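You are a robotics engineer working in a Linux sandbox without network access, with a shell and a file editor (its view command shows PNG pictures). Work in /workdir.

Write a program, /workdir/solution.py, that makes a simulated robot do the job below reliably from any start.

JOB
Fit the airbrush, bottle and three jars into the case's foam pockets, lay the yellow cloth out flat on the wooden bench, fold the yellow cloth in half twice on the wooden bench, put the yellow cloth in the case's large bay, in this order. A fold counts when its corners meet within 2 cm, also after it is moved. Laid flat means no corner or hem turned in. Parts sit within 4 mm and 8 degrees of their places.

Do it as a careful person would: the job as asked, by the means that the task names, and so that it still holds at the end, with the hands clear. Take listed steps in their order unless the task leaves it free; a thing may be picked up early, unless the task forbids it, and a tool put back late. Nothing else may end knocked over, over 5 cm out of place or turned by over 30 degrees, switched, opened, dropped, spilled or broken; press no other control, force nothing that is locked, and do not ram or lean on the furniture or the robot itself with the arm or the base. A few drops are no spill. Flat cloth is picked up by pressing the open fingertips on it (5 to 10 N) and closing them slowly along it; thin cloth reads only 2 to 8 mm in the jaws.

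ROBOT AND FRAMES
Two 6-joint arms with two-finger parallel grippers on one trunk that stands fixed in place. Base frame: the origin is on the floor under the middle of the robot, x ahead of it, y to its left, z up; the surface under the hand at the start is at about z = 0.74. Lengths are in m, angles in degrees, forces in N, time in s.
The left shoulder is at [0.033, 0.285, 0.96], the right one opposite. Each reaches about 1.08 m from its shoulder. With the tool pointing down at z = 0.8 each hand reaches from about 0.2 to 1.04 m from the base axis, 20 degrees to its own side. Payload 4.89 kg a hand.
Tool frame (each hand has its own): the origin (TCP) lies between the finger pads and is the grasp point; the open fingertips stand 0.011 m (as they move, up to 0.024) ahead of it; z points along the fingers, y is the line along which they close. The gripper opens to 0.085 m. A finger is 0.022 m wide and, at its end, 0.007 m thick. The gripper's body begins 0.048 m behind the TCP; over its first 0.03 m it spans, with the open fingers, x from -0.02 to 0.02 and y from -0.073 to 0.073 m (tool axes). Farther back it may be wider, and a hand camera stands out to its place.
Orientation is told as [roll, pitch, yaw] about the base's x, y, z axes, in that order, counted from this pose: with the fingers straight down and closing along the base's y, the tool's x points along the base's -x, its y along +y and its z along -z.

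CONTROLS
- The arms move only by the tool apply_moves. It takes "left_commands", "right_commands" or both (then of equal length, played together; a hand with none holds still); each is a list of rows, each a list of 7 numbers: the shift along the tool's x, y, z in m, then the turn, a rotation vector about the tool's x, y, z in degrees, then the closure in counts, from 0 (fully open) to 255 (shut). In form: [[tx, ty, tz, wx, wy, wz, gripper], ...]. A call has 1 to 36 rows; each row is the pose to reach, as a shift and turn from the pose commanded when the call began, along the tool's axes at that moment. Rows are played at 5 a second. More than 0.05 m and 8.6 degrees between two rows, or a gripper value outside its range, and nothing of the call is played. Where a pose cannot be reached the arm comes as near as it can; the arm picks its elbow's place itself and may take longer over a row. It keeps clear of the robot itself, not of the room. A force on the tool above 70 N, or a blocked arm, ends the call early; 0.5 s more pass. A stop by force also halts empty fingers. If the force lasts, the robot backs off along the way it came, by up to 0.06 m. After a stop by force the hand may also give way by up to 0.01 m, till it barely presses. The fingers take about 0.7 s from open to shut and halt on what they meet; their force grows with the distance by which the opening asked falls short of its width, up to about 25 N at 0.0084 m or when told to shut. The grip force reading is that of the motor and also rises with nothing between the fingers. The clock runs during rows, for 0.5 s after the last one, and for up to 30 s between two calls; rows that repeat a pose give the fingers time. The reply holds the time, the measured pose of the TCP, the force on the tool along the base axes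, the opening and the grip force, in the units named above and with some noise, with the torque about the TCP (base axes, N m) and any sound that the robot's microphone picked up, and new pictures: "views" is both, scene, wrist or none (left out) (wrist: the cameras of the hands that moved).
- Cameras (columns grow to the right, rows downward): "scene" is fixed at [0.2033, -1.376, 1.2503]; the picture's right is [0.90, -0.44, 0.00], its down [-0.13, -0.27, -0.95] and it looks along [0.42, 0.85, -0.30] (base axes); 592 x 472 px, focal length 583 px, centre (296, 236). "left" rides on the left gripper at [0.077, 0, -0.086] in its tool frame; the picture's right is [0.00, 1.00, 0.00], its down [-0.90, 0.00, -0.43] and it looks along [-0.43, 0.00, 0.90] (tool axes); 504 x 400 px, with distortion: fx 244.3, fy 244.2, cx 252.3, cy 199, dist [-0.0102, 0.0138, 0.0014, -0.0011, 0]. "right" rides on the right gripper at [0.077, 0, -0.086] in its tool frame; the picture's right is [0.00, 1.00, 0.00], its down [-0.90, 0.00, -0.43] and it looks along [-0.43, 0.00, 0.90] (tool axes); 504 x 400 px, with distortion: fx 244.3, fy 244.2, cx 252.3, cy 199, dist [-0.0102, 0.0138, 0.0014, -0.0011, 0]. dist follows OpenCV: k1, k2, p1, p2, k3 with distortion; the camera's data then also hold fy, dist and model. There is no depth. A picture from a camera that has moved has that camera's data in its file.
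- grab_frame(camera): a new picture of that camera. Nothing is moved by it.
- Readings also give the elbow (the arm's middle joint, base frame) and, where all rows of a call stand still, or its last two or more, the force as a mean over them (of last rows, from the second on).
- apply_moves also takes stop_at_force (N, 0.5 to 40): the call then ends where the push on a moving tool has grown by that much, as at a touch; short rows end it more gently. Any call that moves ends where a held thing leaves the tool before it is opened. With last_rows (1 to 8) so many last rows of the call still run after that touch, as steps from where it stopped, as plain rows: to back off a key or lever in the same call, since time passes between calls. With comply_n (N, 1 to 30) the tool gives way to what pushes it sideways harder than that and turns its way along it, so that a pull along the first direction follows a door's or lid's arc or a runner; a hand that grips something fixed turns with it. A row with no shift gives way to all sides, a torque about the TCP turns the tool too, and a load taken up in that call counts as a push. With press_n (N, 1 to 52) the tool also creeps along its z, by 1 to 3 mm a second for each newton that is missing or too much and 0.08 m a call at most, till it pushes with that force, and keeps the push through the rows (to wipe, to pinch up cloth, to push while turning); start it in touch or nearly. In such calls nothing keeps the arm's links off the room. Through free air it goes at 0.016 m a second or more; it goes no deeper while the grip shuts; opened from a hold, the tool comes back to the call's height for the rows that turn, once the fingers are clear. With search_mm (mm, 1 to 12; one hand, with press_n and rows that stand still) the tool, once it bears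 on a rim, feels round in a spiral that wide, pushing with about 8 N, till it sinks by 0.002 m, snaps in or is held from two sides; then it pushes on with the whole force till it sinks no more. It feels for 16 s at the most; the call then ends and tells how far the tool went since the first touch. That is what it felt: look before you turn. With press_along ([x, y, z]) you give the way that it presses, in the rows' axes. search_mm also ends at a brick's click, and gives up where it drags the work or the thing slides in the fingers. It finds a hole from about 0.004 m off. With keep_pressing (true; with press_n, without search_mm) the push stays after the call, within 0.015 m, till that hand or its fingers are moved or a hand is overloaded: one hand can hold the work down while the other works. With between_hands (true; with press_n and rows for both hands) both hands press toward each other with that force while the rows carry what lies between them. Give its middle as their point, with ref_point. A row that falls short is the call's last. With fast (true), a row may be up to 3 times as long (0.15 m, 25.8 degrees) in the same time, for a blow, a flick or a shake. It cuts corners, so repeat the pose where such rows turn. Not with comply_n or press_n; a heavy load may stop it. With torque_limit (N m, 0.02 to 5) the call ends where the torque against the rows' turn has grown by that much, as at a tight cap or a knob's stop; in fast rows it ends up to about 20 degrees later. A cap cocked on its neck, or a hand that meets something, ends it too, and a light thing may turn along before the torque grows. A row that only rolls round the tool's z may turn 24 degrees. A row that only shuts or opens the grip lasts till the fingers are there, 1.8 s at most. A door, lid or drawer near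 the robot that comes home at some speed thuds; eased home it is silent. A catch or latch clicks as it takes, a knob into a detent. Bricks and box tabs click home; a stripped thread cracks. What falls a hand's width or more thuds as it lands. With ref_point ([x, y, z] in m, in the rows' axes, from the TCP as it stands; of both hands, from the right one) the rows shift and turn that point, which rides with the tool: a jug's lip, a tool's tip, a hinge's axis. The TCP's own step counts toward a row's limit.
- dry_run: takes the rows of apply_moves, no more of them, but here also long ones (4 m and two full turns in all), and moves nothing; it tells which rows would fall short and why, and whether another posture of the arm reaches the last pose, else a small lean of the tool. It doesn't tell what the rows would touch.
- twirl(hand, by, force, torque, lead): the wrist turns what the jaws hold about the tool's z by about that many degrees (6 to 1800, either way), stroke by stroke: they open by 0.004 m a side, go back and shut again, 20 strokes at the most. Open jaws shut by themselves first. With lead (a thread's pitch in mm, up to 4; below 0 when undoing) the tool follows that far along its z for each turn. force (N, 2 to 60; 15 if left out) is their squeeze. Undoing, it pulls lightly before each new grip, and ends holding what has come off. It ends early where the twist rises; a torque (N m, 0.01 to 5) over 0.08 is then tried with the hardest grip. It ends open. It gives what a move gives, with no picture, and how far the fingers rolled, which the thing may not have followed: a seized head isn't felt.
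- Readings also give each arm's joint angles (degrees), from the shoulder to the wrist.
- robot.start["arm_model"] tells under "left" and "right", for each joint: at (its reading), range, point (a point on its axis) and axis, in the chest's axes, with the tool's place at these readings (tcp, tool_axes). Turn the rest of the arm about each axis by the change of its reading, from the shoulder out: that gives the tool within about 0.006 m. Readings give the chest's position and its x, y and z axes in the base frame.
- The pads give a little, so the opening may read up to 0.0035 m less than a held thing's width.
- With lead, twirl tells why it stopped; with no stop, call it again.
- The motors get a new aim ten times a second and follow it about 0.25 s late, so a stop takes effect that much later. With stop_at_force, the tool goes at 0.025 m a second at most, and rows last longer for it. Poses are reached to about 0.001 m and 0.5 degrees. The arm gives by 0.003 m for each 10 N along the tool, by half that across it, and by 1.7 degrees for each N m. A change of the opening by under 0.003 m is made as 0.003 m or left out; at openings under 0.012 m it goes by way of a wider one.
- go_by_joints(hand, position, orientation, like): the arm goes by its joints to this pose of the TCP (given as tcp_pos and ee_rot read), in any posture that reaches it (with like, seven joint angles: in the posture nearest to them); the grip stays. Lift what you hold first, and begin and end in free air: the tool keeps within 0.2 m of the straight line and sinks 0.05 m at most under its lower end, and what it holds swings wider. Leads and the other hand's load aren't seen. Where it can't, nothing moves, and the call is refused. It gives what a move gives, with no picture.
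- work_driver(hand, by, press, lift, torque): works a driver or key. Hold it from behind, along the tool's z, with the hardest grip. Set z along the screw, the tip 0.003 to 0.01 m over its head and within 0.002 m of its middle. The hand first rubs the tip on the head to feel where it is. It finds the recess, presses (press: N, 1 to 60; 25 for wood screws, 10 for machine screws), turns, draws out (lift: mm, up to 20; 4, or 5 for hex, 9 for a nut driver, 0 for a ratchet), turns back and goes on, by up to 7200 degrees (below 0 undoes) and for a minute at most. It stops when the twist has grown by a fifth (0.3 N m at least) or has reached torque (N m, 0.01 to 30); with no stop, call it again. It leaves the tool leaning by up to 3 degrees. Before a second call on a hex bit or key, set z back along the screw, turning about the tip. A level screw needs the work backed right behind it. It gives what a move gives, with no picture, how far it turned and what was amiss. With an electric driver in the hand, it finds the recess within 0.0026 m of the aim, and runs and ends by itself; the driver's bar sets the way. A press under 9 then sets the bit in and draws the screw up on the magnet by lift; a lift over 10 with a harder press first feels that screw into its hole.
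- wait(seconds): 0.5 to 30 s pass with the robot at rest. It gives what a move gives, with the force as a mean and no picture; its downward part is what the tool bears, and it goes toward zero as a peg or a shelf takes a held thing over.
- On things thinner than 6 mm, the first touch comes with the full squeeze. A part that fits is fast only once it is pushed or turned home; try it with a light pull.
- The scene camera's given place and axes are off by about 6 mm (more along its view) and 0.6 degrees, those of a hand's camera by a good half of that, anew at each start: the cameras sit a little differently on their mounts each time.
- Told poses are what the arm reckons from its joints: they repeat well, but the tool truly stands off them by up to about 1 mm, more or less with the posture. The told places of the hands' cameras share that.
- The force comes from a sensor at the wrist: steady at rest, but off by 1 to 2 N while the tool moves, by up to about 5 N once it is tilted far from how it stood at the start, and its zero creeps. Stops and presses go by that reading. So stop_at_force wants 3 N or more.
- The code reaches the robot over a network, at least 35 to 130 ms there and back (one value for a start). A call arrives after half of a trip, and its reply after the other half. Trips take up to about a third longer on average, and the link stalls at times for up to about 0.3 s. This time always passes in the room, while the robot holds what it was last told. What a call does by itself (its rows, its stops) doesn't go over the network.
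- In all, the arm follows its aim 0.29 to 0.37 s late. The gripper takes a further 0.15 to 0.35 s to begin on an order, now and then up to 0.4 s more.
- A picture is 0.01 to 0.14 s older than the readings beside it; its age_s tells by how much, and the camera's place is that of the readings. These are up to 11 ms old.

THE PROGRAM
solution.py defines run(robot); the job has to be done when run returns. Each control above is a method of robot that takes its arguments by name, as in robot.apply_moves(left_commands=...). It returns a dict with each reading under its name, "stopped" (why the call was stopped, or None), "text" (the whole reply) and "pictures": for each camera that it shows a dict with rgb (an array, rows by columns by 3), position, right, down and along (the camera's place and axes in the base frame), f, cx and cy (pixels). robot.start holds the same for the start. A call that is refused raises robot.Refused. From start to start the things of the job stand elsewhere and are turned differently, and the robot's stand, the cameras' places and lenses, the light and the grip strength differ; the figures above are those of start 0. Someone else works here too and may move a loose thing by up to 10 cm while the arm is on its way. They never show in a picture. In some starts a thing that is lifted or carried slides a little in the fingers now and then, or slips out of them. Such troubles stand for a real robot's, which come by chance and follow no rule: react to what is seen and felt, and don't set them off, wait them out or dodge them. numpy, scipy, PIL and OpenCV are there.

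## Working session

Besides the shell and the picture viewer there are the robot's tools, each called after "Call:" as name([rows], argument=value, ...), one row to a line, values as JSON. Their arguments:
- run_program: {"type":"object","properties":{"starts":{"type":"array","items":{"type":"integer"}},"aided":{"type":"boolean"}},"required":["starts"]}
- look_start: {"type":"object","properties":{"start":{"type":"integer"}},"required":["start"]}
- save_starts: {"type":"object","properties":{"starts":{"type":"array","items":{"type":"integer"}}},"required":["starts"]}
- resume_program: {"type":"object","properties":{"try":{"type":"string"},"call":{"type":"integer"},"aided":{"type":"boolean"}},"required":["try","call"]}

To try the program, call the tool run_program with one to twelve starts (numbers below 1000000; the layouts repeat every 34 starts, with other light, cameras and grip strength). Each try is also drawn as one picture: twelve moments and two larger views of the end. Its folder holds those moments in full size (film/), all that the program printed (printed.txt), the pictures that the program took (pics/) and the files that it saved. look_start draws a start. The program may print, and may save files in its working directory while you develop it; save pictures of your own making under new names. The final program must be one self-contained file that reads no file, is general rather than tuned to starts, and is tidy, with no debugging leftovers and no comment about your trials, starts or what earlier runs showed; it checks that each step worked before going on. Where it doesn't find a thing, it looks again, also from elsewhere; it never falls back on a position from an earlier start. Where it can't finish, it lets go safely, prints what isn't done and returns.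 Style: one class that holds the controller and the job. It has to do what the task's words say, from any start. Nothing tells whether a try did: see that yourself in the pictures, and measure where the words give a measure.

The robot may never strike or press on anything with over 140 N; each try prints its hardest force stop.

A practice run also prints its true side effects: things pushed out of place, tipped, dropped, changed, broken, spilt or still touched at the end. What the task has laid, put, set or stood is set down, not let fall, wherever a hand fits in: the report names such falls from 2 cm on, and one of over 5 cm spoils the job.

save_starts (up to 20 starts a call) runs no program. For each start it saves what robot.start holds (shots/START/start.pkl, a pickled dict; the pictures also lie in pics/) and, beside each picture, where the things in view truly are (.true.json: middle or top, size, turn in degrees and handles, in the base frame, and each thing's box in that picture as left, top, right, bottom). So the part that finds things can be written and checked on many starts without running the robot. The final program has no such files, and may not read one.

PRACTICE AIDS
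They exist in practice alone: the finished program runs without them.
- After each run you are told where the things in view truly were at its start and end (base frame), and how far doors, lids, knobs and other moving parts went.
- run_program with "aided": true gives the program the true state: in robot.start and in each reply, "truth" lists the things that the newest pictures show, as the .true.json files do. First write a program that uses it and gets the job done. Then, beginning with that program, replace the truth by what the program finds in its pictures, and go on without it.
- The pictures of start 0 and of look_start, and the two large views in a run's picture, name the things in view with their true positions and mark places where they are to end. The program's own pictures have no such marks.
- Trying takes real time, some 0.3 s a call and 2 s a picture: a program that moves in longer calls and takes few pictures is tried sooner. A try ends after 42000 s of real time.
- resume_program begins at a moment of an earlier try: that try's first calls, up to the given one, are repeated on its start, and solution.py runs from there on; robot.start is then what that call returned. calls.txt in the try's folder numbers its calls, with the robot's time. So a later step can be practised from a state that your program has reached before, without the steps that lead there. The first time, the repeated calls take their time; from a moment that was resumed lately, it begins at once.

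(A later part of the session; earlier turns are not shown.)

```bash
cd /workdir; cat src/80_cloth.py
```

```text
    # ------------------------------------------------------------------ laying the cloth out flat

    def bite(self, shape):
        """Takes the cloth by a lobe of it and lifts it; gives the hand."""
        inner = shape.inner[::37]
        depth = np.linalg.norm(inner[:, None] - shape.rim[::5], axis=2).min(axis=1)
        merit = np.linalg.norm(inner - shape.middle, axis=1) - 3 * np.maximum(0.028 - depth, 0) + np.minimum(self.free(inner, 0.02), 0.06)
        for point in self.bitten[-3:] + [tip.p for tip in tips(shape) if roughness(tip) < 0.012]:
            merit -= 0.08 * (np.linalg.norm(inner - point, axis=1) < 0.05)
        order = np.argsort(-merit)
        for uneven, p in [*itertools.product((0.001, 0.009), inner[order[:40:2]]), *itertools.product((0.009,), inner[order[40::2]])]:
            for hand in sorted(HANDS, key=lambda hand: abs(norm(p - self.arms[hand].base) - 0.6)):
                for grips in self.grip_choices({hand: (p, np.cross(UP, unit(p - shape.middle)))}, 0.06, uneven):
                    self.bitten.append(p)
                    if not self.pinch(grips, 0.06, 7):
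                        raise Trouble("the jaws missed the cloth")
                    self.move({hand: [self.within_arms({hand: lifted(grips[hand], 0.26)})[hand]]})
                    return hand
        raise Trouble("the cloth is out of reach")

    def open_out(self, shape):
        """Lays the crumpled cloth down as a triangle, keeps one end in hand, and spreads it by that end and a free corner."""
        self.find_diagonal(self.bite(shape))
        grips = {hand: self.pose(hand) for hand in HANDS}
        outline = rim_of([(0.02, 0.235), (0.02, -0.235), (-0.25, -0.05), (-0.25, 0.05)])
        lay = next(filter(self.can_lay, self.lays([(grips, 0), (grips, 180)], outline, 0.22, final=False)), None)
        if lay is None:
            raise Trouble("there is no room to lay the cloth down")
        self.drag(lay)
        apex = lay.end - 0.22 * toward(lay.out)
        hand = min(HANDS, key=lambda hand: abs(norm((apex - self.arms[hand].base)[:2]) - 0.6))
        self.holding = OTHER[hand]
        self.release([hand], toward(lay.out))
        held = Record(p=at_height(self.pose(self.holding)[0], 0))
        for _ in range(3):
            self.cloth_at = (2 * apex + self.pose(hand)[0]) / 3
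            shape = self.see_cloth(0.33, looks=1)
            corners = [tip for tip in tips(shape) if 0.21 < norm(tip.p - held.p) < 0.355 and tip.angle > 55]
            if not any(self.spread({hand: tip, self.holding: held}, shape, 0.29) for tip in sorted(corners, key=roughness)):
                break
            if not self.holding:
                return
        raise Trouble("no free corner of the cloth was to be had")

    def best_sides(self, shape, crosswise=False):
        """The sides by which to take the nearly open cloth, the best first: whole hems across from what is amiss."""
        found = sides(shape)
        amiss = lambda side: min([0.06] + [other.fault for other in found if other.inward @ side.inward < -0.7])
        rank = lambda side: side.fault - 0.15 * amiss(side) - 0.002 * side.inward @ self.led + 0.02 * crosswise * abs(side.inward @ self.led)
        return sorted(found, key=rank)

    @staticmethod
    def shared_out(ends):
        """The ways to share two places out between the hands."""
        return [dict(zip(HANDS, pair)) for pair in sorted((ends, ends[::-1]), key=lambda pair: pair[1].p[1] - pair[0].p[1])
                if unit(pair[0].p - pair[1].p)[1] > -0.3]

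    def lay_again(self, shape, fault, crosswise):
        """Spreads the nearly open cloth anew, by a side with no more than some fault; False where none is fit for that."""
        return any(self.spread(corners, shape, 0.27) for side in self.best_sides(shape, crosswise) if side.fault < fault
                   for corners in self.shared_out(side.ends))

    def tug(self, shape, side):
        """Slides the cloth along by one hem, so that pleats and what is tucked under roll out; False where there is no room."""
        line, hem = np.cross(UP, side.inward), (side.middle, turn(UP, heading(-side.inward)))
        on_hem = lambda tip: tip.p + 0.007 * side.inward + 0.036 * line * np.sign(line @ (side.middle - tip.p))
        square, goals = oblong(CLOTH_SIDE, CLOTH_SIDE, CLOTH_SIDE), []
        for pull, drift, swing in itertools.product((0.1, 0.08, 0.06), (0, 0.012, -0.012, 0.024, -0.024), (0, 4, -4, 8, -8)):
            p, R = placed(hem, (np.array([pull, drift, 0]), turn(UP, swing)))
            gap = self.free(p + square @ R.T).min()
            if gap > -0.02:
                goals.append((min(gap, 0.012) + 0.2 * pull - 0.1 * abs(drift) - 4e-4 * abs(swing), p, R))
        choices = [grips for corners in self.shared_out(side.ends)
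                   for grips in self.grip_choices({hand: (on_hem(tip), line) for hand, tip in corners.items()}, 0.04)]
        for (_, *goal), grips in itertools.product(sorted(goals, key=lambda entry: -entry[0]), choices[:2]):
            shifts = {hand: placed(goal, relative(hem, grip))[0] - grip[0] for hand, grip in grips.items()}
            ends = {hand: (p + shifts[hand], R) for hand, (p, R) in grips.items()}
            if self.free(np.array([p for p, _ in ends.values()])).min() > 0.014 and self.leeway(per_hand([ends, moved(ends, 0.1 * UP)])) > 0.004:
                self.touch_down(grips, 0.04, 5)
                self.rub(shifts, (0.04, 0.04), 5, 8)
                self.cloth_at = at_height(placed(goal, ([-CLOTH_SIDE / 2, 0, 0], np.eye(3)))[0], self.top)
                return True
        return False

    def spread(self, corners, shape, depth):
        """Lifts the cloth by two neighbouring corners and lays it out trailing; False where the hands have no room for that."""
        line = unit(corners["left"].p - corners["right"].p)
        inward = np.cross(UP, line) * np.sign(np.cross(UP, line) @ (shape.middle - corners["left"].p))
        places = {}
        for hand in self.idle():
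            along, across = sorted((turn(UP, way) @ -corners[hand].out for way in (45, -45)), key=lambda side: side @ inward)
            places[hand] = corners[hand].p + SIDE_IN * along + (HEM_IN + PINCH / 2) * across, across
        choices = [{**{hand: self.pose(hand) for hand in HANDS}, **grips} for grips in self.grip_choices(places, PINCH)[:2]]
        holds = [({hand: squared(pose, line) for hand, pose in grips.items()}, heading(-inward)) for grips in choices]
        lay = self.plan_spread(holds, depth)
        if lay is None or lay.gap < -0.025:
            return False
        grips = choices[[hold is lay.grips for hold, _ in holds].index(True)]
        if not self.pinch({hand: grips[hand] for hand in places}, PINCH):
            self.unpinch(list(places))
            return True
        self.holding = None
        start = {hand: way[0] for hand, way in self.drag_way(lay).items()}
        onward = ((start["left"][0] + start["right"][0] - grips["left"][0] - grips["right"][0]) / 2 + 0.14 * inward) / 2
        steps = [self.within_arms({hand: (at_height(p + shift, self.top + z), R) for hand, (p, R) in lay.grips.items()})
                 for shift, z in ((0.08 * inward, 0.17), (onward, depth + 0.03))]
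        self.through(steps, speed=0.17)
        self.carry_to(start)
        if len(places) == 1 or norm(corners["left"].p - corners["right"].p) < CLOTH_SIDE - 0.005:
            self.stretch()
        lay.hold = {hand: (unit(p) * (self.span() - 0.0005) / 2, R) for hand, (p, R) in lay.hold.items()}
        self.drag(lay)
        self.led, self.tugs = toward(lay.out), 0
        self.smooth_out(self.led)
        self.cloth_at = lay.end - 0.075 * self.led
        return True

    # ------------------------------------------------------------------ folding and stowing

    def fold_holds(self, shape):
        """Ways to pinch the flat cloth at both ends of a middle line, each with the heading in which to lay it then.

        The half that comes to lie on top creeps forward in laying, so the line is set back by a little."""
        box, holds = bounds(shape), []
        for across in (*box.axes.T[:2], *-box.axes.T[:2]):
            line, half = nearest_side(box, np.cross(UP, across))
            ends = [Record(p=halfway(shape, box.middle + way * (half - FOLD_IN) * line, across) - 0.002 * across) for way in (1, -1)]
            for pair in self.shared_out(ends):
                choices = self.grip_choices({hand: (end.p, across) for hand, end in pair.items()}, PINCH)
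                holds += [(grips, heading(across)) for grips in choices[:1]]
        return holds

    def fold_once(self, shape, spines):
        """Lifts the flat cloth by its middle line and lays it down doubled.

        Like the next two steps, it gives the sides on which the cloth's folds then lie, or None where there is no room."""
        depth = (CLOTH_SIDE - PINCH) / 2
        can_turn = functools.cache(lambda out, *end: self.plan_turn(
            Record(middle=end + (CLOTH_SIDE / 4 - depth) * toward(out), axes=turn(UP, out), size=CLOTH_SIDE * np.array([0.5, 1.04])), toward(out)))
        outline = oblong(depth, depth + 0.052, CLOTH_SIDE + 0.04)
        lays = self.lays(self.fold_holds(shape), outline, depth, slide=0.06, height=0.031, course=90, enough=0.005)
        lay = next((lay for lay in lays if lay.gap > 0 and can_turn(lay.out, *lay.end) and self.can_lay(lay)), None)
        if lay is None:
            return None
        if not self.pinch(lay.grips, PINCH):
            self.unpinch(HANDS)
            return spines
        self.through([moved(lay.grips, 0.12 * UP), self.within_arms(moved(lay.grips, (depth + 0.03) * UP))], speed=0.12)
        self.drag(lay)
        self.release(HANDS, toward(lay.out))
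        return [toward(lay.out)]

    def plan_turn(self, box, spine):
        """The roomiest way to turn one end of the doubled cloth over onto the other; or None.

        The end is laid a little short, since it creeps forward when the folded cloth is picked up."""
        (spine, half_width), found = nearest_side(box, spine), []
        for side, insets, lean in itertools.product((1, -1), itertools.permutations([(0.01, 0.02), (0.127, 0.148)]), (LAYING_LEAN, 15)):
            way, half = nearest_side(box, side * np.cross(UP, spine))
            places = lambda ahead, k: {hand: box.middle + ahead * way + (half_width - inset[k]) * spine for hand, inset in zip(HANDS, insets)}
            gaps = [self.free(np.array([*places(end * (half + 0.018), 0).values()])).min() for end in (-1, 1)]
            radius = half - TWO_LAYERS.inset - 0.004
            for stands in self.stands(places(TWO_LAYERS.inset - half, 0), -way, TWO_LAYERS.opening)[:1]:
                arc = [self.edge_poses(moved(stands, radius * (1 - np.cos(t)) * way), way, 0.011 + 0.6 * radius * np.sin(t),
                                       np.interp(t, [0, np.pi], [-TWO_LAYERS.lean, lean])) for t in np.linspace(0, np.pi, 7)]
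                room = self.leeway(self.with_release(arc, way))
                if room > 0.003 and gaps[0] > 0:
                    ironing = {hand: (p, stands[hand][1]) for hand, p in places(half - 0.056, 1).items()}
                    found.append((min(room, 0.012) + min(gaps[1], 0.01) + 0.001 * lean, Record(stands=stands, way=way, arc=arc[1:], ironing=ironing)))
        return max(found, key=lambda entry: entry[0], default=(0, None))[1]

    def fold_again(self, shape, spines):
        """Scoops up one end of the doubled cloth, turns it over onto the other, and strokes it flat."""
        plan = self.plan_turn(bounds(shape), spines[0])
        if plan is None:
            return None
        if not self.scoop(plan.stands, -plan.way, TWO_LAYERS):
            self.unscoop(plan.stands, -plan.way, TWO_LAYERS)
            return spines
        self.through(plan.arc, speed=0.13)
        self.release(HANDS, plan.way, 0.05)
        self.iron(plan.ironing, plan.way, TWO_LAYERS)
        self.cloth_at = self.cloth_at + CLOTH_SIDE / 4 * plan.way
        return spines + [-plan.way]

    def plan_stow(self, box, spines):
        """The way to take the folded cloth by its hems and lay it trailing into the bay that turns it least; or None."""
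        (way, half), (aside, half_width) = (nearest_side(box, -spine) for spine in spines[::-1])
        pin, depth = (half - FOUR_LAYERS.inset) * way + (half_width - 0.05) * aside, 2 * half - FOUR_LAYERS.inset
        bay = self.case[0] + self.case[1] @ BAY_MIDDLE
        line = np.linspace(box.middle, bay, 20)
        high = max(thing.top for thing in self.boxes.values() if outside(thing, line).min() < 0.14) - self.top + depth + 0.04
        up = [(-0.3 * depth, 0.7 * depth), (-0.7 * depth, depth), (-0.7 * depth, high)]
        down = [(-depth - 0.035, high, 0), (-depth - 0.035, depth + 0.03, 0), (-depth - 0.03, depth + 0.012, 0), (-depth, depth - 0.02, 0),
                (-0.02, 0.024, LAYING_LEAN), (0.0, 0.014, LAYING_LEAN)]
        found = []
        for hand, quarter in itertools.product(HANDS, range(4)):
            swing = wrap(heading(self.case[1][:, 0]) + 90 * quarter - heading(way))
            frame = turn(UP, swing)
            end, out = bay + frame @ (pin + 0.014 * way - 0.005 * aside), frame @ way
            for stands in self.stands({hand: box.middle + pin}, way, FOUR_LAYERS.opening):
                peel = [self.edge_poses(moved(stands, x * way), way, z, 0) for x, z in up]
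                lay = [{hand: on_edge(end + x * out + z * UP, frame @ stands[hand][1], out, lean)} for x, z, lean in down]
                room = self.leeway(self.with_release(peel + lay, out))
                if room > 0.003:
                    found.append((abs(swing) + 200 * (quarter % 2) - 2000 * min(room, 0.012),
                                  Record(stands=stands, way=way, peel=peel, lay=lay, out=out, frame=frame)))
        return min(found, key=lambda entry: entry[0], default=(0, None))[1]

    def stow(self, shape, spines):
        """Scoops the folded cloth up and lays it into the bay."""
        if not self.check_case(self.close_up(self.case[0], self.top + 0.2)):
            self.cloth_at = None
            raise Trouble("the case isn't where it was")
        plan = self.plan_stow(bounds(shape), spines)
        if plan is None:
            return None
        if not self.scoop(plan.stands, plan.way, FOUR_LAYERS):
            self.unscoop(plan.stands, plan.way, FOUR_LAYERS)
            return spines
        self.through(plan.peel, speed=0.12)
        self.keep_hold(plan.stands)
        self.through(plan.lay[:2], speed=0.13, turn_speed=30)
        self.cloth_at = self.case[0] + self.case[1] @ BAY_MIDDLE
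        self.through(plan.lay[2:], speed=0.11)
        self.release(plan.stands, plan.out, 0.05)
        return [plan.frame @ spine for spine in spines]

    def in_bay(self, shape):
        return bool(np.all(np.abs(((shape.rim - self.case[0]) @ self.case[1] - BAY_MIDDLE)[:, :2]) < np.array(BAY_SIZE) / 2 + 0.008))

    def flatten(self, shape, crosswise):
        """One step toward the cloth lying flat: after a lay a tug by the hem that trailed, then one by the best hem, else another lay."""
        share, self.tugs = shape.area / CLOTH_SIDE ** 2, self.tugs + 1
        hems = [side for side in self.best_sides(shape) if side.fault < 0.04]
        trailing = [side for side in hems if side.inward @ self.led > 0.8]
        if trailing and self.tugs == 1 and share > 0.7 and self.tug(shape, trailing[0]):
            return
        if hems and self.tugs <= 2 and share > 0.9 and self.tug(shape, hems[0]):
            return
        if share < 0.58 or not self.lay_again(shape, 0.1 if share > 0.66 else 0.03, crosswise):
            self.open_out(shape)

    def put_cloth_away(self):
        """Takes the cloth on, step by step, from whatever state it is seen in."""
        spines = []
        for step in range(CLOTH_STEPS):
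            try:
                if self.cloth_at is None:
                    self.survey()
                    self.note_packed()
                    if self.cloth_at is None:
                        break
                shape = self.see_cloth(0.3 if len(spines) == 2 else 0.41)
                slack, after = 1 + 0.06 * max(step - STRICT_STEPS, 0), None
                if neat(shape, len(spines), slack):
                    if len(spines) == 2 and self.in_bay(shape):
                        return
                    if spines or self.free(shape.rim).min() > -0.008 * slack ** 2:
                        after = (self.fold_once, self.fold_again, self.stow)[len(spines)](shape, spines)
                spines = after or []
                if after is None:
                    self.flatten(shape, crosswise=step > 8)
            except Trouble as trouble:
                print("trying again:", trouble)
                self.put_down()
        raise Trouble("the cloth isn't folded in the bay")

    def check_all(self):
        """Looks whether the parts are still in their pockets, and fits in again what isn't."""
        self.boxes = {name: box for name, box in self.boxes.items() if name not in self.packed}
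        if not self.check_pockets(range(len(PLACES))):
            self.pack()

    def run(self):
        steps = [("finding the way round", self.calibrate), ("fitting the parts into their pockets", self.pack),
                 ("making room on the bench", self.make_room), ("laying out, folding and stowing the cloth", self.put_cloth_away),
                 ("the last check of the pockets", self.check_all)]
        try:
            while steps:
                steps[0][1]()
                steps.pop(0)
        except (Trouble, self.robot.Refused) as trouble:
            print(f"stopped, since {trouble}; not done:", ", ".join(name for name, _ in steps))
        self.put_down()
        self.travel(self.others_parked({}), brisk=True)
```

```bash
cd /workdir; cat exp/r3.py; cat exp/c8.py; cat src/dev.py
```

```text
def restore(j, run='025_start41'):
    f = open(f'/workdir/runs/{run}/log2.pkl', 'rb'); L = []
    try:
        while 1: L.append(pickle.load(f))
    except EOFError: pass
    T = {}
    for e in L[:89]:
        if e['wood'] is not None: j.wood[e['cam']] = e['wood']; j.mount[e['cam']] = e['mount']
        T.update({o['name']: o for o in e['truth'] or []})
    b = T['wooden bench']['top']; j.bench = Record(near=b[0] - .395, far=b[0] + .395, left=b[1] + .595, right=b[1] - .595)
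    o = T['airbrush case']; j.case = at_height(o['centre'], .74), turn(UP, o['yaw']); j.boxes = {'case': box_at(j.case[0], o['yaw'], CASE_SIZE, .74 + CASE_SIZE[2])}
    o = T['airbrush board']; j.boxes['board'] = box_at(o['centre'], o['yaw'], BOARD_SIZE, .748); j.boxes['shirt'] = box_at([b[0] + .11, b[1] + .387], 0, [.25, .26], .792, .1)
    j.packed = set(range(5)); j.note_packed(); j.cloth_at = at_height(T['yellow cloth']['centre'], .74); j.why = 'fold'; j.T = list(T.values())
def peek(j, point, course, hand='right', high=.085):
    best = None
    for swing, pitch, far in itertools.product((0, -15, 15, -30, -45), (-45, -35), (.3, .34)):
        R = tool(0, pitch, course + swing); p = at_height(point, .74 + high) - far * toward(course + swing) - R @ CAMERA_PLACE
        if j.room(hand, p, R) > .008: best = p, R; break
    j.holding = hand; j.travel({hand: best}, brisk=True, opening=FULL_OPENING)
def snap(j, tag, cam='right'):
    j.look(cam, tag); C = j.corners()
    if C is not None: print(tag, '%.0f' % (1000 * j.state().spread), mm(C - [*C.mean(0)[:2], .74]).round().astype(int).tolist() if j.state().spread < .09 else '', C.mean(0)[:2].round(3))
def strip(j):
    C = j.corners(); k = np.argsort(C[:, 0]); a = unit((C[k[2:]].mean(0) - C[k[:2]].mean(0)) * [1, 1, 0]); b = np.cross(UP, a); b *= np.sign(b @ (j.cloth_at - C.mean(0)))
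    return at_height(C.mean(0), 0) + .083 * b, a, b
def roomy(j, hand, cands):
    return max(cands, key=lambda rows: j.leeway({hand: rows}))
def scoop1(j, hand, pin, out, layers, k=0):
    st = j.stands({hand: pin}, out, layers.opening)[k]; Job.scoop(j, st, out, layers); print('w', mm(j.opening(hand))); return st
def withdraw(j, st, way, lean, w=.024, fwd=.075, h=.011, end=0):
    hand = list(st)[0]
    rows = [(0, lean, w / 3), (0, lean, 2 * w / 3), (0, lean, w), (0, lean, w), (0, lean, w)] + [(t * fwd, np.interp(t, [0, .8], [lean, end]), w) for t in np.linspace(0, 1, 9)[1:]]
    j.play(per_hand([j.edge_poses(moved(st, x * way), -way, h, -l, o) for x, l, o in rows]), {hand: [j.counts(o) for x, l, o in rows]})
    j.move({hand: leaving(j.pose(hand), j.top)}, speed=.15)
def flip(j, d=.036, gap=.008, across=0, lean=40, short=.004, force=10, thick=.002, most=8, hand='left', k=0, pics=True, low=.011, arc=.6, speed=.13, skew=0, **kw):
    S, a, b = strip(j); way = -a; half = .167; j.way, j.b, j.S = way, b, S
    st = scoop1(j, hand, S + (d - half) * way + across * b, -way, Record(inset=d, opening=d + gap, thick=thick, lean=most, force=force, held=0), k)
    if pics: j.look('right', 'scooped'); j.rel('scooped', hand)
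    r = half - d - short
    j.through([j.edge_poses(moved(st, (1 - np.cos(t)) * (r * way + skew / 2 * b)), way, low + arc * r * np.sin(t), np.interp(t, [0, np.pi], [-most, lean])) for t in np.linspace(0, np.pi, 7)[1:]], speed=speed)
    if pics: j.look('right', 'laid'); j.rel('laid', hand)
    withdraw(j, moved(st, 2 * r * way + skew * b), way, lean, **kw); j.cloth_at = S + .083 * way; snap(j, 'released')
def pat(j, ins=(.047,), wide=.066, force=6, rows=6, hand='left', tag='patted'):
    way, b = j.way, j.b; C = j.corners(); low = C[np.argsort(C[:, 2])[:2]].mean(0) * [1, 1, 0]
    for i in ins:
        p = low + i * b - .008 * way
        R = j.grip_choices({hand: (p, b)}, wide)[0][hand][1]; z = j.ground(p) + finger_reach(wide) + .005
        j.come({hand: (at_height(p - .027 * way, z + .03), R)}, wide)
        j.move({hand: [(at_height(p - .025 * way, z + .02), R), (at_height(p, z + .002), R)]}, speed=.04)
        j.play({hand: [j.pose(hand)] * rows}, press_n=force); j.shift([hand], .05 * UP, speed=.08)
    snap(j, tag)
def stow(j, side='spine', grip='scoop', d=.04, gap=.012, thick=.003, most=7, force=10, lean=10, hand='right', front=.024, over=.005, wide=.03, across=0, pics=True, op=.05, low=.02, back=.085, rel='open', straight=False, pats=(), past=.006, drop=.034):
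    j.holding = None; j.rise(HANDS); j.travel({'left': j.park('left'), 'right': (np.array([.5, -.1, .95]), tool(yaw=40))}, brisk=True)
    bx = bounds(Job.see_cloth(j, .28, 1)); mid = bx.middle; way, half = nearest_side(bx, {'spine': -j.way, 'hem': j.way, 'side': -j.b, 'fold': j.b}[side]); depth = 2 * half - d
    aside = nearest_side(bx, j.way if side in ('side', 'fold') else -j.b)[0]
    print('packet', mm(bx.size).round(), 'ex', mm(bx.excess), 'lack', mm(bx.lack))
    layers = Record(inset=d, opening=d + gap, thick=thick, lean=most, force=force, held=0)
    bay = j.case[0] + j.case[1] @ BAY_MIDDLE; high = .06 + depth + .04; found = []
    up = [(-.3 * depth, .7 * depth), (-.7 * depth, depth), (-.7 * depth, high)] if not straight else [(0, .7 * depth), (0, high)]
    down = [(-depth - back, high, 0), (-depth - back, depth + .035, 0), (-depth - back + .035, depth + over, 0), (-depth, depth - .012, 0), (past, drop, lean), (0, low, lean)]
    pin = mid + (half - d) * way + across * aside
    sts = j.stands({hand: pin}, way, layers.opening) if grip == 'scoop' else j.grip_choices({hand: (pin, aside)}, op)
    for quarter in (0, 2):
        swing = wrap(heading(j.case[1][:, 0]) + 90 * quarter - heading(way)); frame = turn(UP, swing); out = frame @ way
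        end = bay + (BAY_SIZE[0] / 2 - front - d) * out + frame @ (across * aside)
        for st in sts:
            peel = [j.edge_poses(moved(st, x * way), way, z, 0) for x, z in up]
            lay = [{hand: on_edge(end + x * out + z * UP, frame @ st[hand][1], out, l)} for x, z, l in down]
            room = j.leeway(per_hand([j.others_parked(q) for q in peel + lay]))
            if room > .003: found.append((abs(swing), st, peel, lay, out, end, frame))
    _, st, peel, lay, out, end, frame = min(found, key=lambda e: e[0])
    if grip == 'scoop': Job.scoop(j, st, way, layers)
    else: Job.pinch(j, st, op, force)
    print('w', mm(j.opening(hand))); snap(j, 'scooped', hand)
    j.through(peel, speed=.12)
    if pics: snap(j, 'hanging', 'scene')
    j.through(lay[:2], speed=.13, turn_speed=30); j.through(lay[2:-1], speed=.1); j.through(lay[-1:], speed=.05)
    snap(j, 'laid', hand)
    if rel == 'open': j.jaws([hand], wide, rows=3); j.move({hand: leaving(j.pose(hand), j.top)}, speed=.12)
    if rel == 'rear':
        e = {hand: (end, frame @ st[hand][1])}; rows = [(lean * (1 - t), wide * t) for t in (.15, .3, .5, .75, 1, 1, 1)]
        j.play(per_hand([j.edge_poses(e, out, low + (o + .007) * np.sin(np.radians(l)) * .5, l, o) for l, o in rows]), {hand: [j.counts(o) for l, o in rows]}); j.move({hand: leaving(j.pose(hand), j.top)}, speed=.12)
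    if rel == 'pin': j.press([hand], 4); j.rub({hand: wide / 2 * out}, (0, wide), 4, 6); j.rise([hand])
    if rel == 'unpinch': j.press([hand], 5); j.rub({hand: 0.0}, (0.0, op), 5, 4); j.rise([hand])
    if rel == 'withdraw': withdraw(j, {hand: (end, frame @ st[hand][1])}, out, lean, w=wide, fwd=d + front - .016, h=low + .004)
    tell = lambda tag: (j.look(hand, tag), print(tag, '%.0f' % (1000 * j.state().spread), mm((j.corners() - [*(end + d * out + frame @ aside * (half - across))[:2], .744]) @ np.c_[out, frame @ aside, UP]).round().astype(int).tolist()))
    tell('let go')
    for back_, slide in pats:
        p = end + (d - back_) * out + frame @ aside * (half - across - .047); R = j.grip_choices({hand: (p, frame @ aside)}, .066, .009)[0][hand][1]; z = .744 + finger_reach(.066) + .005
        j.come({hand: (at_height(p - slide * out, z + .03), R)}, .066)
        j.move({hand: [(at_height(p - slide * out, z + .02), R), (at_height(p, z + .002), R)]}, speed=.04)
        j.play({hand: [j.pose(hand)] * 6}, press_n=6); j.shift([hand], .05 * UP, speed=.08); tell('patted')
    j.cloth_at = at_height(bay, .74)
    sh = Job.see_cloth(j, .28, 1); bx = bounds(sh); C = j.corners()
    print('stowed %.0f' % (1000 * j.state().spread), mm(bx.size).round(), 'ex', mm(bx.excess), 'lack', mm(bx.lack), j.in_bay(sh), mm((bx.middle - bay) @ j.case[1])[:2])
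SIDE = dict(side='side', d=.064, gap=.01, thick=.0033, force=11, across=.035, front=.024, pics=False)
REAR = dict(SIDE, lean=0, low=.007, wide=.07, rel='rear', pats=[(.022, .004)])
PIN = dict(SIDE, lean=0, low=.008, wide=.07, rel='pin', pats=[(.026, .004)])
def side_on(j, point, hand='right'):
    for swing, far, pitch, high in itertools.product((0, 15, 30, 45), (.17, .2, .24), (-55, -45, -35), (.04, .07)):
        R = tool(0, pitch, swing); p = at_height(point, .74 + high) - far * toward(swing) - R @ CAMERA_PLACE
        if j.side_room(hand, p, R) > .0: break
    print('cam', far, swing, pitch, high); j.holding = hand; j.travel({hand: (p, R)}, brisk=True, opening=FULL_OPENING)
def study(j, d=.064, gap=.01, thick=.0033, most=7, force=11, across=.035, hand='left', k=1):
    j.holding = None; j.rise(HANDS); j.travel({'left': j.park('left'), 'right': (np.array([.5, -.1, .95]), tool(yaw=40))}, brisk=True)
    bx = bounds(Job.see_cloth(j, .28, 1)); way, half = nearest_side(bx, -j.b); aside = nearest_side(bx, j.way)[0]
    j.travel({'left': j.park('left')}, brisk=True); pin = bx.middle + (half - d) * way + across * aside; side_on(j, pin + .05 * aside + .02 * way)
    tell = lambda tag: (j.look('right', tag), print(tag, mm(j.opening(hand)), j.reading[hand + '_torque'], mm((j.corners() - [*(pin + d * way + aside * (half - across))[:2], .74]) @ np.c_[way, aside, UP]).round().astype(int).tolist()))
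    tell('before'); sts = j.stands({hand: pin}, way, d + gap); st = max(sts, key=lambda st: st[hand][1][:, 0] @ -aside)
    widths = np.interp(np.arange(12), [0, 10], [d + gap, 0]); leans = np.minimum(np.degrees(np.arcsin(thick / (widths + .007))), most)
    steps = [j.edge_poses(st, way, thick, l, w) for l, w in zip(leans, widths)]; j.touch_down(steps[0], d + gap, force); tell('pressed'); seq = steps[:1] + steps[:-1]
    for a, b in ((0, 4), (4, 7), (7, 12)):
        base = seq[max(a - 1, 0)]; ks = list(range(a, b)) + ([b - 1] if b < 12 else [])
        j.play({hand: [(steps[min(i, 10)][hand][0] + j.pose(hand)[0] - steps[max(a - 1, 0)][hand][0], steps[i][hand][1]) for i in ks]}, {hand: [j.counts(widths[i]) for i in ks]}, press_n=force); tell('w%d' % b)
    j.shift([hand], .03 * UP, speed=.06); tell('up'); j.through([j.edge_poses(st, way, .007, 0)], speed=.05); tell('down')
    j.press([hand], 4); j.rub({hand: .037 * way}, (0, .074), 4, 6); tell('opened'); j.rise([hand]); tell('left')
def experiment(j):
    q = open('/workdir/exp/queue.txt').read().strip().split('\n'); open('/workdir/exp/queue.txt', 'w').write('\n'.join(q[1:]))
    j.limit = 1500; restore(j); print(q[0]); j.look('left', 'start'); S, a, b = strip(j)
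    peek(j, S - .14 * a - .083 * b, heading(-b)); exec(q[0], globals(), dict(j=j)); print('real', round(time.time() - j.t0))
import traceback
_neat = neat
def neat(shape, folds, slack):
    seen, t = _neat(shape, folds, slack), JOB.state()
    good = bool(t) and [np.abs(t.sides - .33).max() < .009 and np.abs(t.diag - .4667).max() < .016, t.pairs.max() < .02, t.spread < .025][folds]
    say('NEAT', folds, round(slack, 2), 'seen', seen, 'true', good)
    return seen
def experiment(j):
    global JOB; JOB = j; j.limit = 7500
    j.calibrate()
    try: j.pack()
    except Trouble as t:
        print('pack failed', t); j.put_down()
        for k, part in enumerate(j.parts): j.boxes[f'part{k}'] = part_box(part)
    print('packed', round(j.reading['clock']), round(time.time() - j.t0))
    for k in range(3):
        try:
            if k == 0: j.make_room()
            j.put_cloth_away(); break
        except (SystemError, Trouble): raise
        except Exception: say(traceback.format_exc()); print('bug'); j.put_down()
    t = j.state(); print('stowed', round(j.reading['clock']), round(time.time() - j.t0), t and mm(t.spread))
    try: j.check_all()
    except Trouble as t: print('check', t)
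    j.put_down(); j.travel(j.others_parked({}), brisk=True)

import pickle, time, sys, os, json
LOG = open('dev.txt', 'w', buffering=1)
PK = open('log2.pkl', 'wb')
_print = print
def say(*a): _print(*a, file=LOG)
def print(*a, **k): say('PRINT', *a); _print(*a, **k)
np.set_printoptions(precision=4, suppress=True, linewidth=200)
mm = lambda v: np.round(1000 * np.asarray(v, float), 1)
class Tap:
    def __init__(s, robot, job): s.r, s.j, s.start, s.Refused, s.n = robot, job, robot.start, robot.Refused, 0; s.spent = {}
    def __getattr__(s, name):
        f = getattr(s.r, name)
        def g(**k):
            s.n += 1; t = time.time()
            if t - s.j.t0 > s.j.limit: raise SystemError('real time is up')
            out = f(**k); s.spent[name] = s.spent.get(name, 0) + time.time() - t
            if name == 'grab_frame': s.j.frame = out
            return out
        return g
class Dev(Job):
    def __init__(s, robot):
        s.log = []; s.t0 = time.time(); s.limit = 1800
        super().__init__(Tap(robot, s))
        s.T = robot.start.get('truth')
    def look(s, camera, tag=''):
        v = super().look(camera)
        s.T = s.frame.get('truth', s.T)
        v.index = len(s.log); tag = tag or ' '.join(sys._getframe(k).f_code.co_name for k in (1, 2, 3) if sys._getframe(k).f_code.co_name[0] != '<')
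        tag = tag.replace('look ', '')
        pic = {k: x for k, x in s.frame['pictures'][camera].items() if k != 'rgb'}
        e = dict(cam=camera, tag=tag, pic=pic, truth=s.frame.get('truth'), mount=s.mount[camera], wood=s.wood.get(camera), call=s.robot.n,
                 reading={k: x for k, x in s.reading.items() if k not in ('pictures', 'text', 'arm_model', 'truth')})
        s.log.append(tag); pickle.dump(e, PK); PK.flush()
        say('  look', v.index, camera, tag, 'call', s.robot.n)
        return v
    def play(s, poses, closures=None, **o):
        lee = s.leeway(poses)
        ok = super().play(poses, closures, **o)
        r = s.reading
        say('   [%d %.0f/%.0f]' % (s.robot.n, r['clock'], time.time() - s.t0), ' | '.join(f"{h[0]} {r[h+'_tcp_pos']} {r[h+'_ee_rot']} w={r[h+'_gripper_width']} F={r[h+'_ft_force']}" + (f" T={r[h+'_torque']}" if 'press_n' in o else '') for h in poses), sys._getframe(1).f_code.co_name, sys._getframe(2).f_code.co_name, 'lee %.3f' % lee, (r['stopped'] or '')[:70],
              *[l[:200] for l in r['text'].split('\n') if 'out of reach' in l or 'sound' in l or 'heard' in l or 'search' in l])
        return ok
    def true(s, name):
        return [o for o in (s.T or []) if o['name'] == name]
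    def versus(s, part):
        T = s.true({'jar': 'mixing jar', 'bottle': 'cleaner bottle', 'airbrush': 'airbrush'}[part.kind.name]); m = middle_of(part)
        txt = f'{part.kind.name} {getattr(part,"score",0):.2f} at {m.round(3)} tilt {degrees_between(part.R[:,2],UP):.0f}'
        if T:
            o = min(T, key=lambda o: norm(m - o['centre'])); txt += f' err {mm(m - o["centre"])} true tilt {o["tilt"]}'
        return txt
    def inspect(s, point):
        f = super().inspect(point); say('INSPECT', point.round(3), [s.versus(p) for p in f]); return f
    def search_parts(s, n):
        super().search_parts(n); say('SEARCH', n, [s.versus(p) for p in s.parts])
    def note_case(s, views, guess, *tries):
        ok = super().note_case(views, guess, *tries); T = s.true('airbrush case')
        say('CASE', ok, *([s.case[0], heading(s.case[1][:, 0])] if ok else []), *([mm(s.case[0][:2] - T[0]['centre'][:2]), round(wrap(heading(s.case[1][:, 0]) - T[0]['yaw']), 1)] if T and ok else [])); return ok
    def take(s, part, grip):
        say('TAKE', s.versus(part), grip.hand, 'slant', grip.slant, 'gap %.3f' % grip.gap); super().take(part, grip); say('TOOK', s.opening(grip.hand))
    def lower(s, hand, pose):
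        d = super().lower(hand, pose); say('LOWER', mm(d), s.force(hand)); return d
    def misfit(s, index, views):
        part = super().misfit(index, views); say('SITS', index, part and s.versus(part)); return part
    def stands_empty(s, index, views):
        e = super().stands_empty(index, views)
        if e: say('EMPTY', index)
        return e
    def corners(s):
        c = s.true('yellow cloth')
        return np.array(c[0]['own_corners']) if c and 'own_corners' in c[0] else None
    def state(s):
        """true measures: sides, diagonals, pair gaps, spread"""
        C = s.corners()
        if C is None: return None
        d = lambda i, k: norm(C[i] - C[k]); sides = np.array([d(i, (i + 1) % 4) for i in range(4)]); diag = np.array([d(0, 2), d(1, 3)])
        pairs = min(sides[[0, 2]], sides[[1, 3]], key=max)
        return Record(C=C, sides=sides, diag=diag, pairs=pairs, spread=max(*sides, *diag), open=s.true('yellow cloth')[0].get('lies_open'))
    def tell(s, tag):
        t = s.state()
        if t: say('TRUE', tag, 'open', t.open, 'sides', mm(t.sides).round(), 'diag', mm(t.diag).round(), 'z', mm(t.C[:, 2] - .74).round(), 'spread %.0f' % (1000 * t.spread), *([mm(t.C - [*t.C.mean(0)[:2], .74]).round().astype(int).tolist()] if t.spread < .08 else []))
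    def near(s, hands):
        C = s.corners()
        if C is None: return ''
        out = []
        for h in hands:
            p, R = s.pose(h); k = int(np.linalg.norm(C - p, axis=1).argmin()); out.append(f'{h[0]} c{k} {mm((C[k] - p) @ R).round()} w={mm(s.opening(h))}')
        return ' | '.join(out)
    def see_cloth(s, *a, **k):
        sh = super().see_cloth(*a, **k); b = bounds(sh)
        say('SHAPE', len(s.log) - 1, 'area %.2f sure %.2f' % (sh.area / CLOTH_SIDE ** 2, sh.sure.mean()), 'size', mm(b.size), 'ex %.1f lack %.1f' % (1000 * b.excess, 1000 * b.lack), 'blunt', mm(b.blunt),
            'tips', [(round(t.angle), round(1000 * t.flaw)) for t in tips(sh)])
        s.tell('seen'); return sh
    def find_tip(s, holder):
        t = super().find_tip(holder); C = s.corners(); p, R = s.pose(holder)
        say('TIP', holder, 'len %.3f miss %.3f' % (t.length, t.miss), 'grip', mm(t.grip).round(), 'along %.0f' % heading(t.along), *(['true', mm((C[C[:, 2].argmin()] - p) @ R).round(), s.near([holder])] if C is not None else [])); return t
    def take_tip(s, holder, tip):
        ok = super().take_tip(holder, tip); say('TOOKTIP', ok, [mm(s.opening(h)) for h in HANDS]); return ok
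    def stretch(s):
        super().stretch(); say('STRETCH %.3f' % s.span())
    def pinch(s, grips, opening, force=8):
        ok = super().pinch(grips, opening, force); s.look(list(grips)[-1], 'pinched')
        say('PINCH', sys._getframe(1).f_code.co_name, ok, [(h[0], mm(g[0][:2]).round().tolist(), round(heading(g[1][:, 1]))) for h, g in grips.items()], s.near(grips) or ['w=%.1f' % mm(s.opening(h)) for h in grips]); return ok
    def scoop(s, stands, out, layers):
        ok = super().scoop(stands, out, layers); w = ['w=%.1f' % mm(s.opening(h)) for h in stands]
        for h in stands: s.look(h, 'scooped'); s.rel('scooped', h)
        say('PINCH', 'scoop', ok, [(h[0], mm(g[0][:2]).round().tolist()) for h, g in stands.items()], 'out %.0f' % heading(out), *w); return ok
    def rel(s, tag, hand):
        C = s.corners(); p, R = s.pose(hand)
        if C is not None: say('REL', tag, hand, 'w', mm(s.opening(hand)), mm((C - p) @ R).round().tolist(), 'spread %.0f' % (1000 * s.state().spread))
    def iron(s, stands, out, layers):
        s.look(list(stands)[-1], 'released'); s.tell('released'); super().iron(stands, out, layers)
    def plan_stow(s, box, spines):
        plan = super().plan_stow(box, spines)
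        say('STOW', plan and (list(plan.stands), 'way %.0f out %.0f' % (heading(plan.way), heading(plan.out)))); return plan
    def release(s, hands, out, opening=0.044):
        if sys._getframe(1).f_code.co_name in ('stow', 'fold_again'): h = list(hands)[-1]; s.look(h, 'laid'); s.rel('laid', h)
        super().release(hands, out, opening)
    def drag(s, lay):
        say('DRAG', sys._getframe(1).f_code.co_name, list(lay.hold), 'end', lay.end[:2], 'out %.0f swing %.0f lean %d gap %.3f' % (lay.out, lay.swing, lay.lean, getattr(lay, 'gap', 0)))
        s.why = sys._getframe(1).f_code.co_name; super().drag(lay)
        if s.why != 'open_out': s.look(list(lay.hold)[0], 'dragged'); s.tell('dragged')
    def carry_to(s, goals):
        ok = super().carry_to(goals)
        if sys._getframe(1).f_code.co_name == 'drag' and s.why == 'fold_once': s.look('scene', 'hanging'); s.tell('hanging')
        return ok
    def land(s, hands, back=0.0):
        super().land(hands, back); s.look(hands[0], 'landed')
    def smooth_out(s, out):
        say('SMOOTH outer_only False'); super().smooth_out(out)
    def tug(s, shape, side):
        m = s.cloth_at; ok = super().tug(shape, side); say('TUG', ok, 'way %.0f led %.0f fault %.0f by %.0f' % (heading(-side.inward), heading(s.led), 1000 * side.fault, 1000 * norm(s.cloth_at - m))); return ok
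    def spread(s, corners, shape, depth):
        say('SIDES', [(round(heading(-x.inward)), round(1000 * x.fault)) for x in s.best_sides(shape)], 'try', round(heading(corners['left'].p + corners['right'].p - 2 * shape.middle)))
        return super().spread(corners, shape, depth)
    def push(s, name, away):
        m = s.boxes[name].middle; super().push(name, away); say('PUSH', name, mm(s.boxes[name].middle - m))
    def cloth(s, cam='scene', tag=''):
        s.look(cam, tag); c = s.true('yellow cloth')[0]
        say('CLOTH', tag, {k: c[k] for k in c if k not in ('name', 'box', 'corners')})
        return np.array(c['own_corners'])
    def save(s):
        say('TIME', round(time.time() - s.t0), {k: round(v) for k, v in s.robot.spent.items()}, 'cpu', round(time.process_time()), 'pictures', len(s.log))
        import resource; say('MEM', resource.getrusage(0).ru_maxrss // 1000)


def run(robot):
    j = Dev(robot)
    try:
        experiment(j)
    except Exception as e:
        import traceback; say(traceback.format_exc()); print('ERR', repr(e)[:120])
    finally:
        j.save()
```

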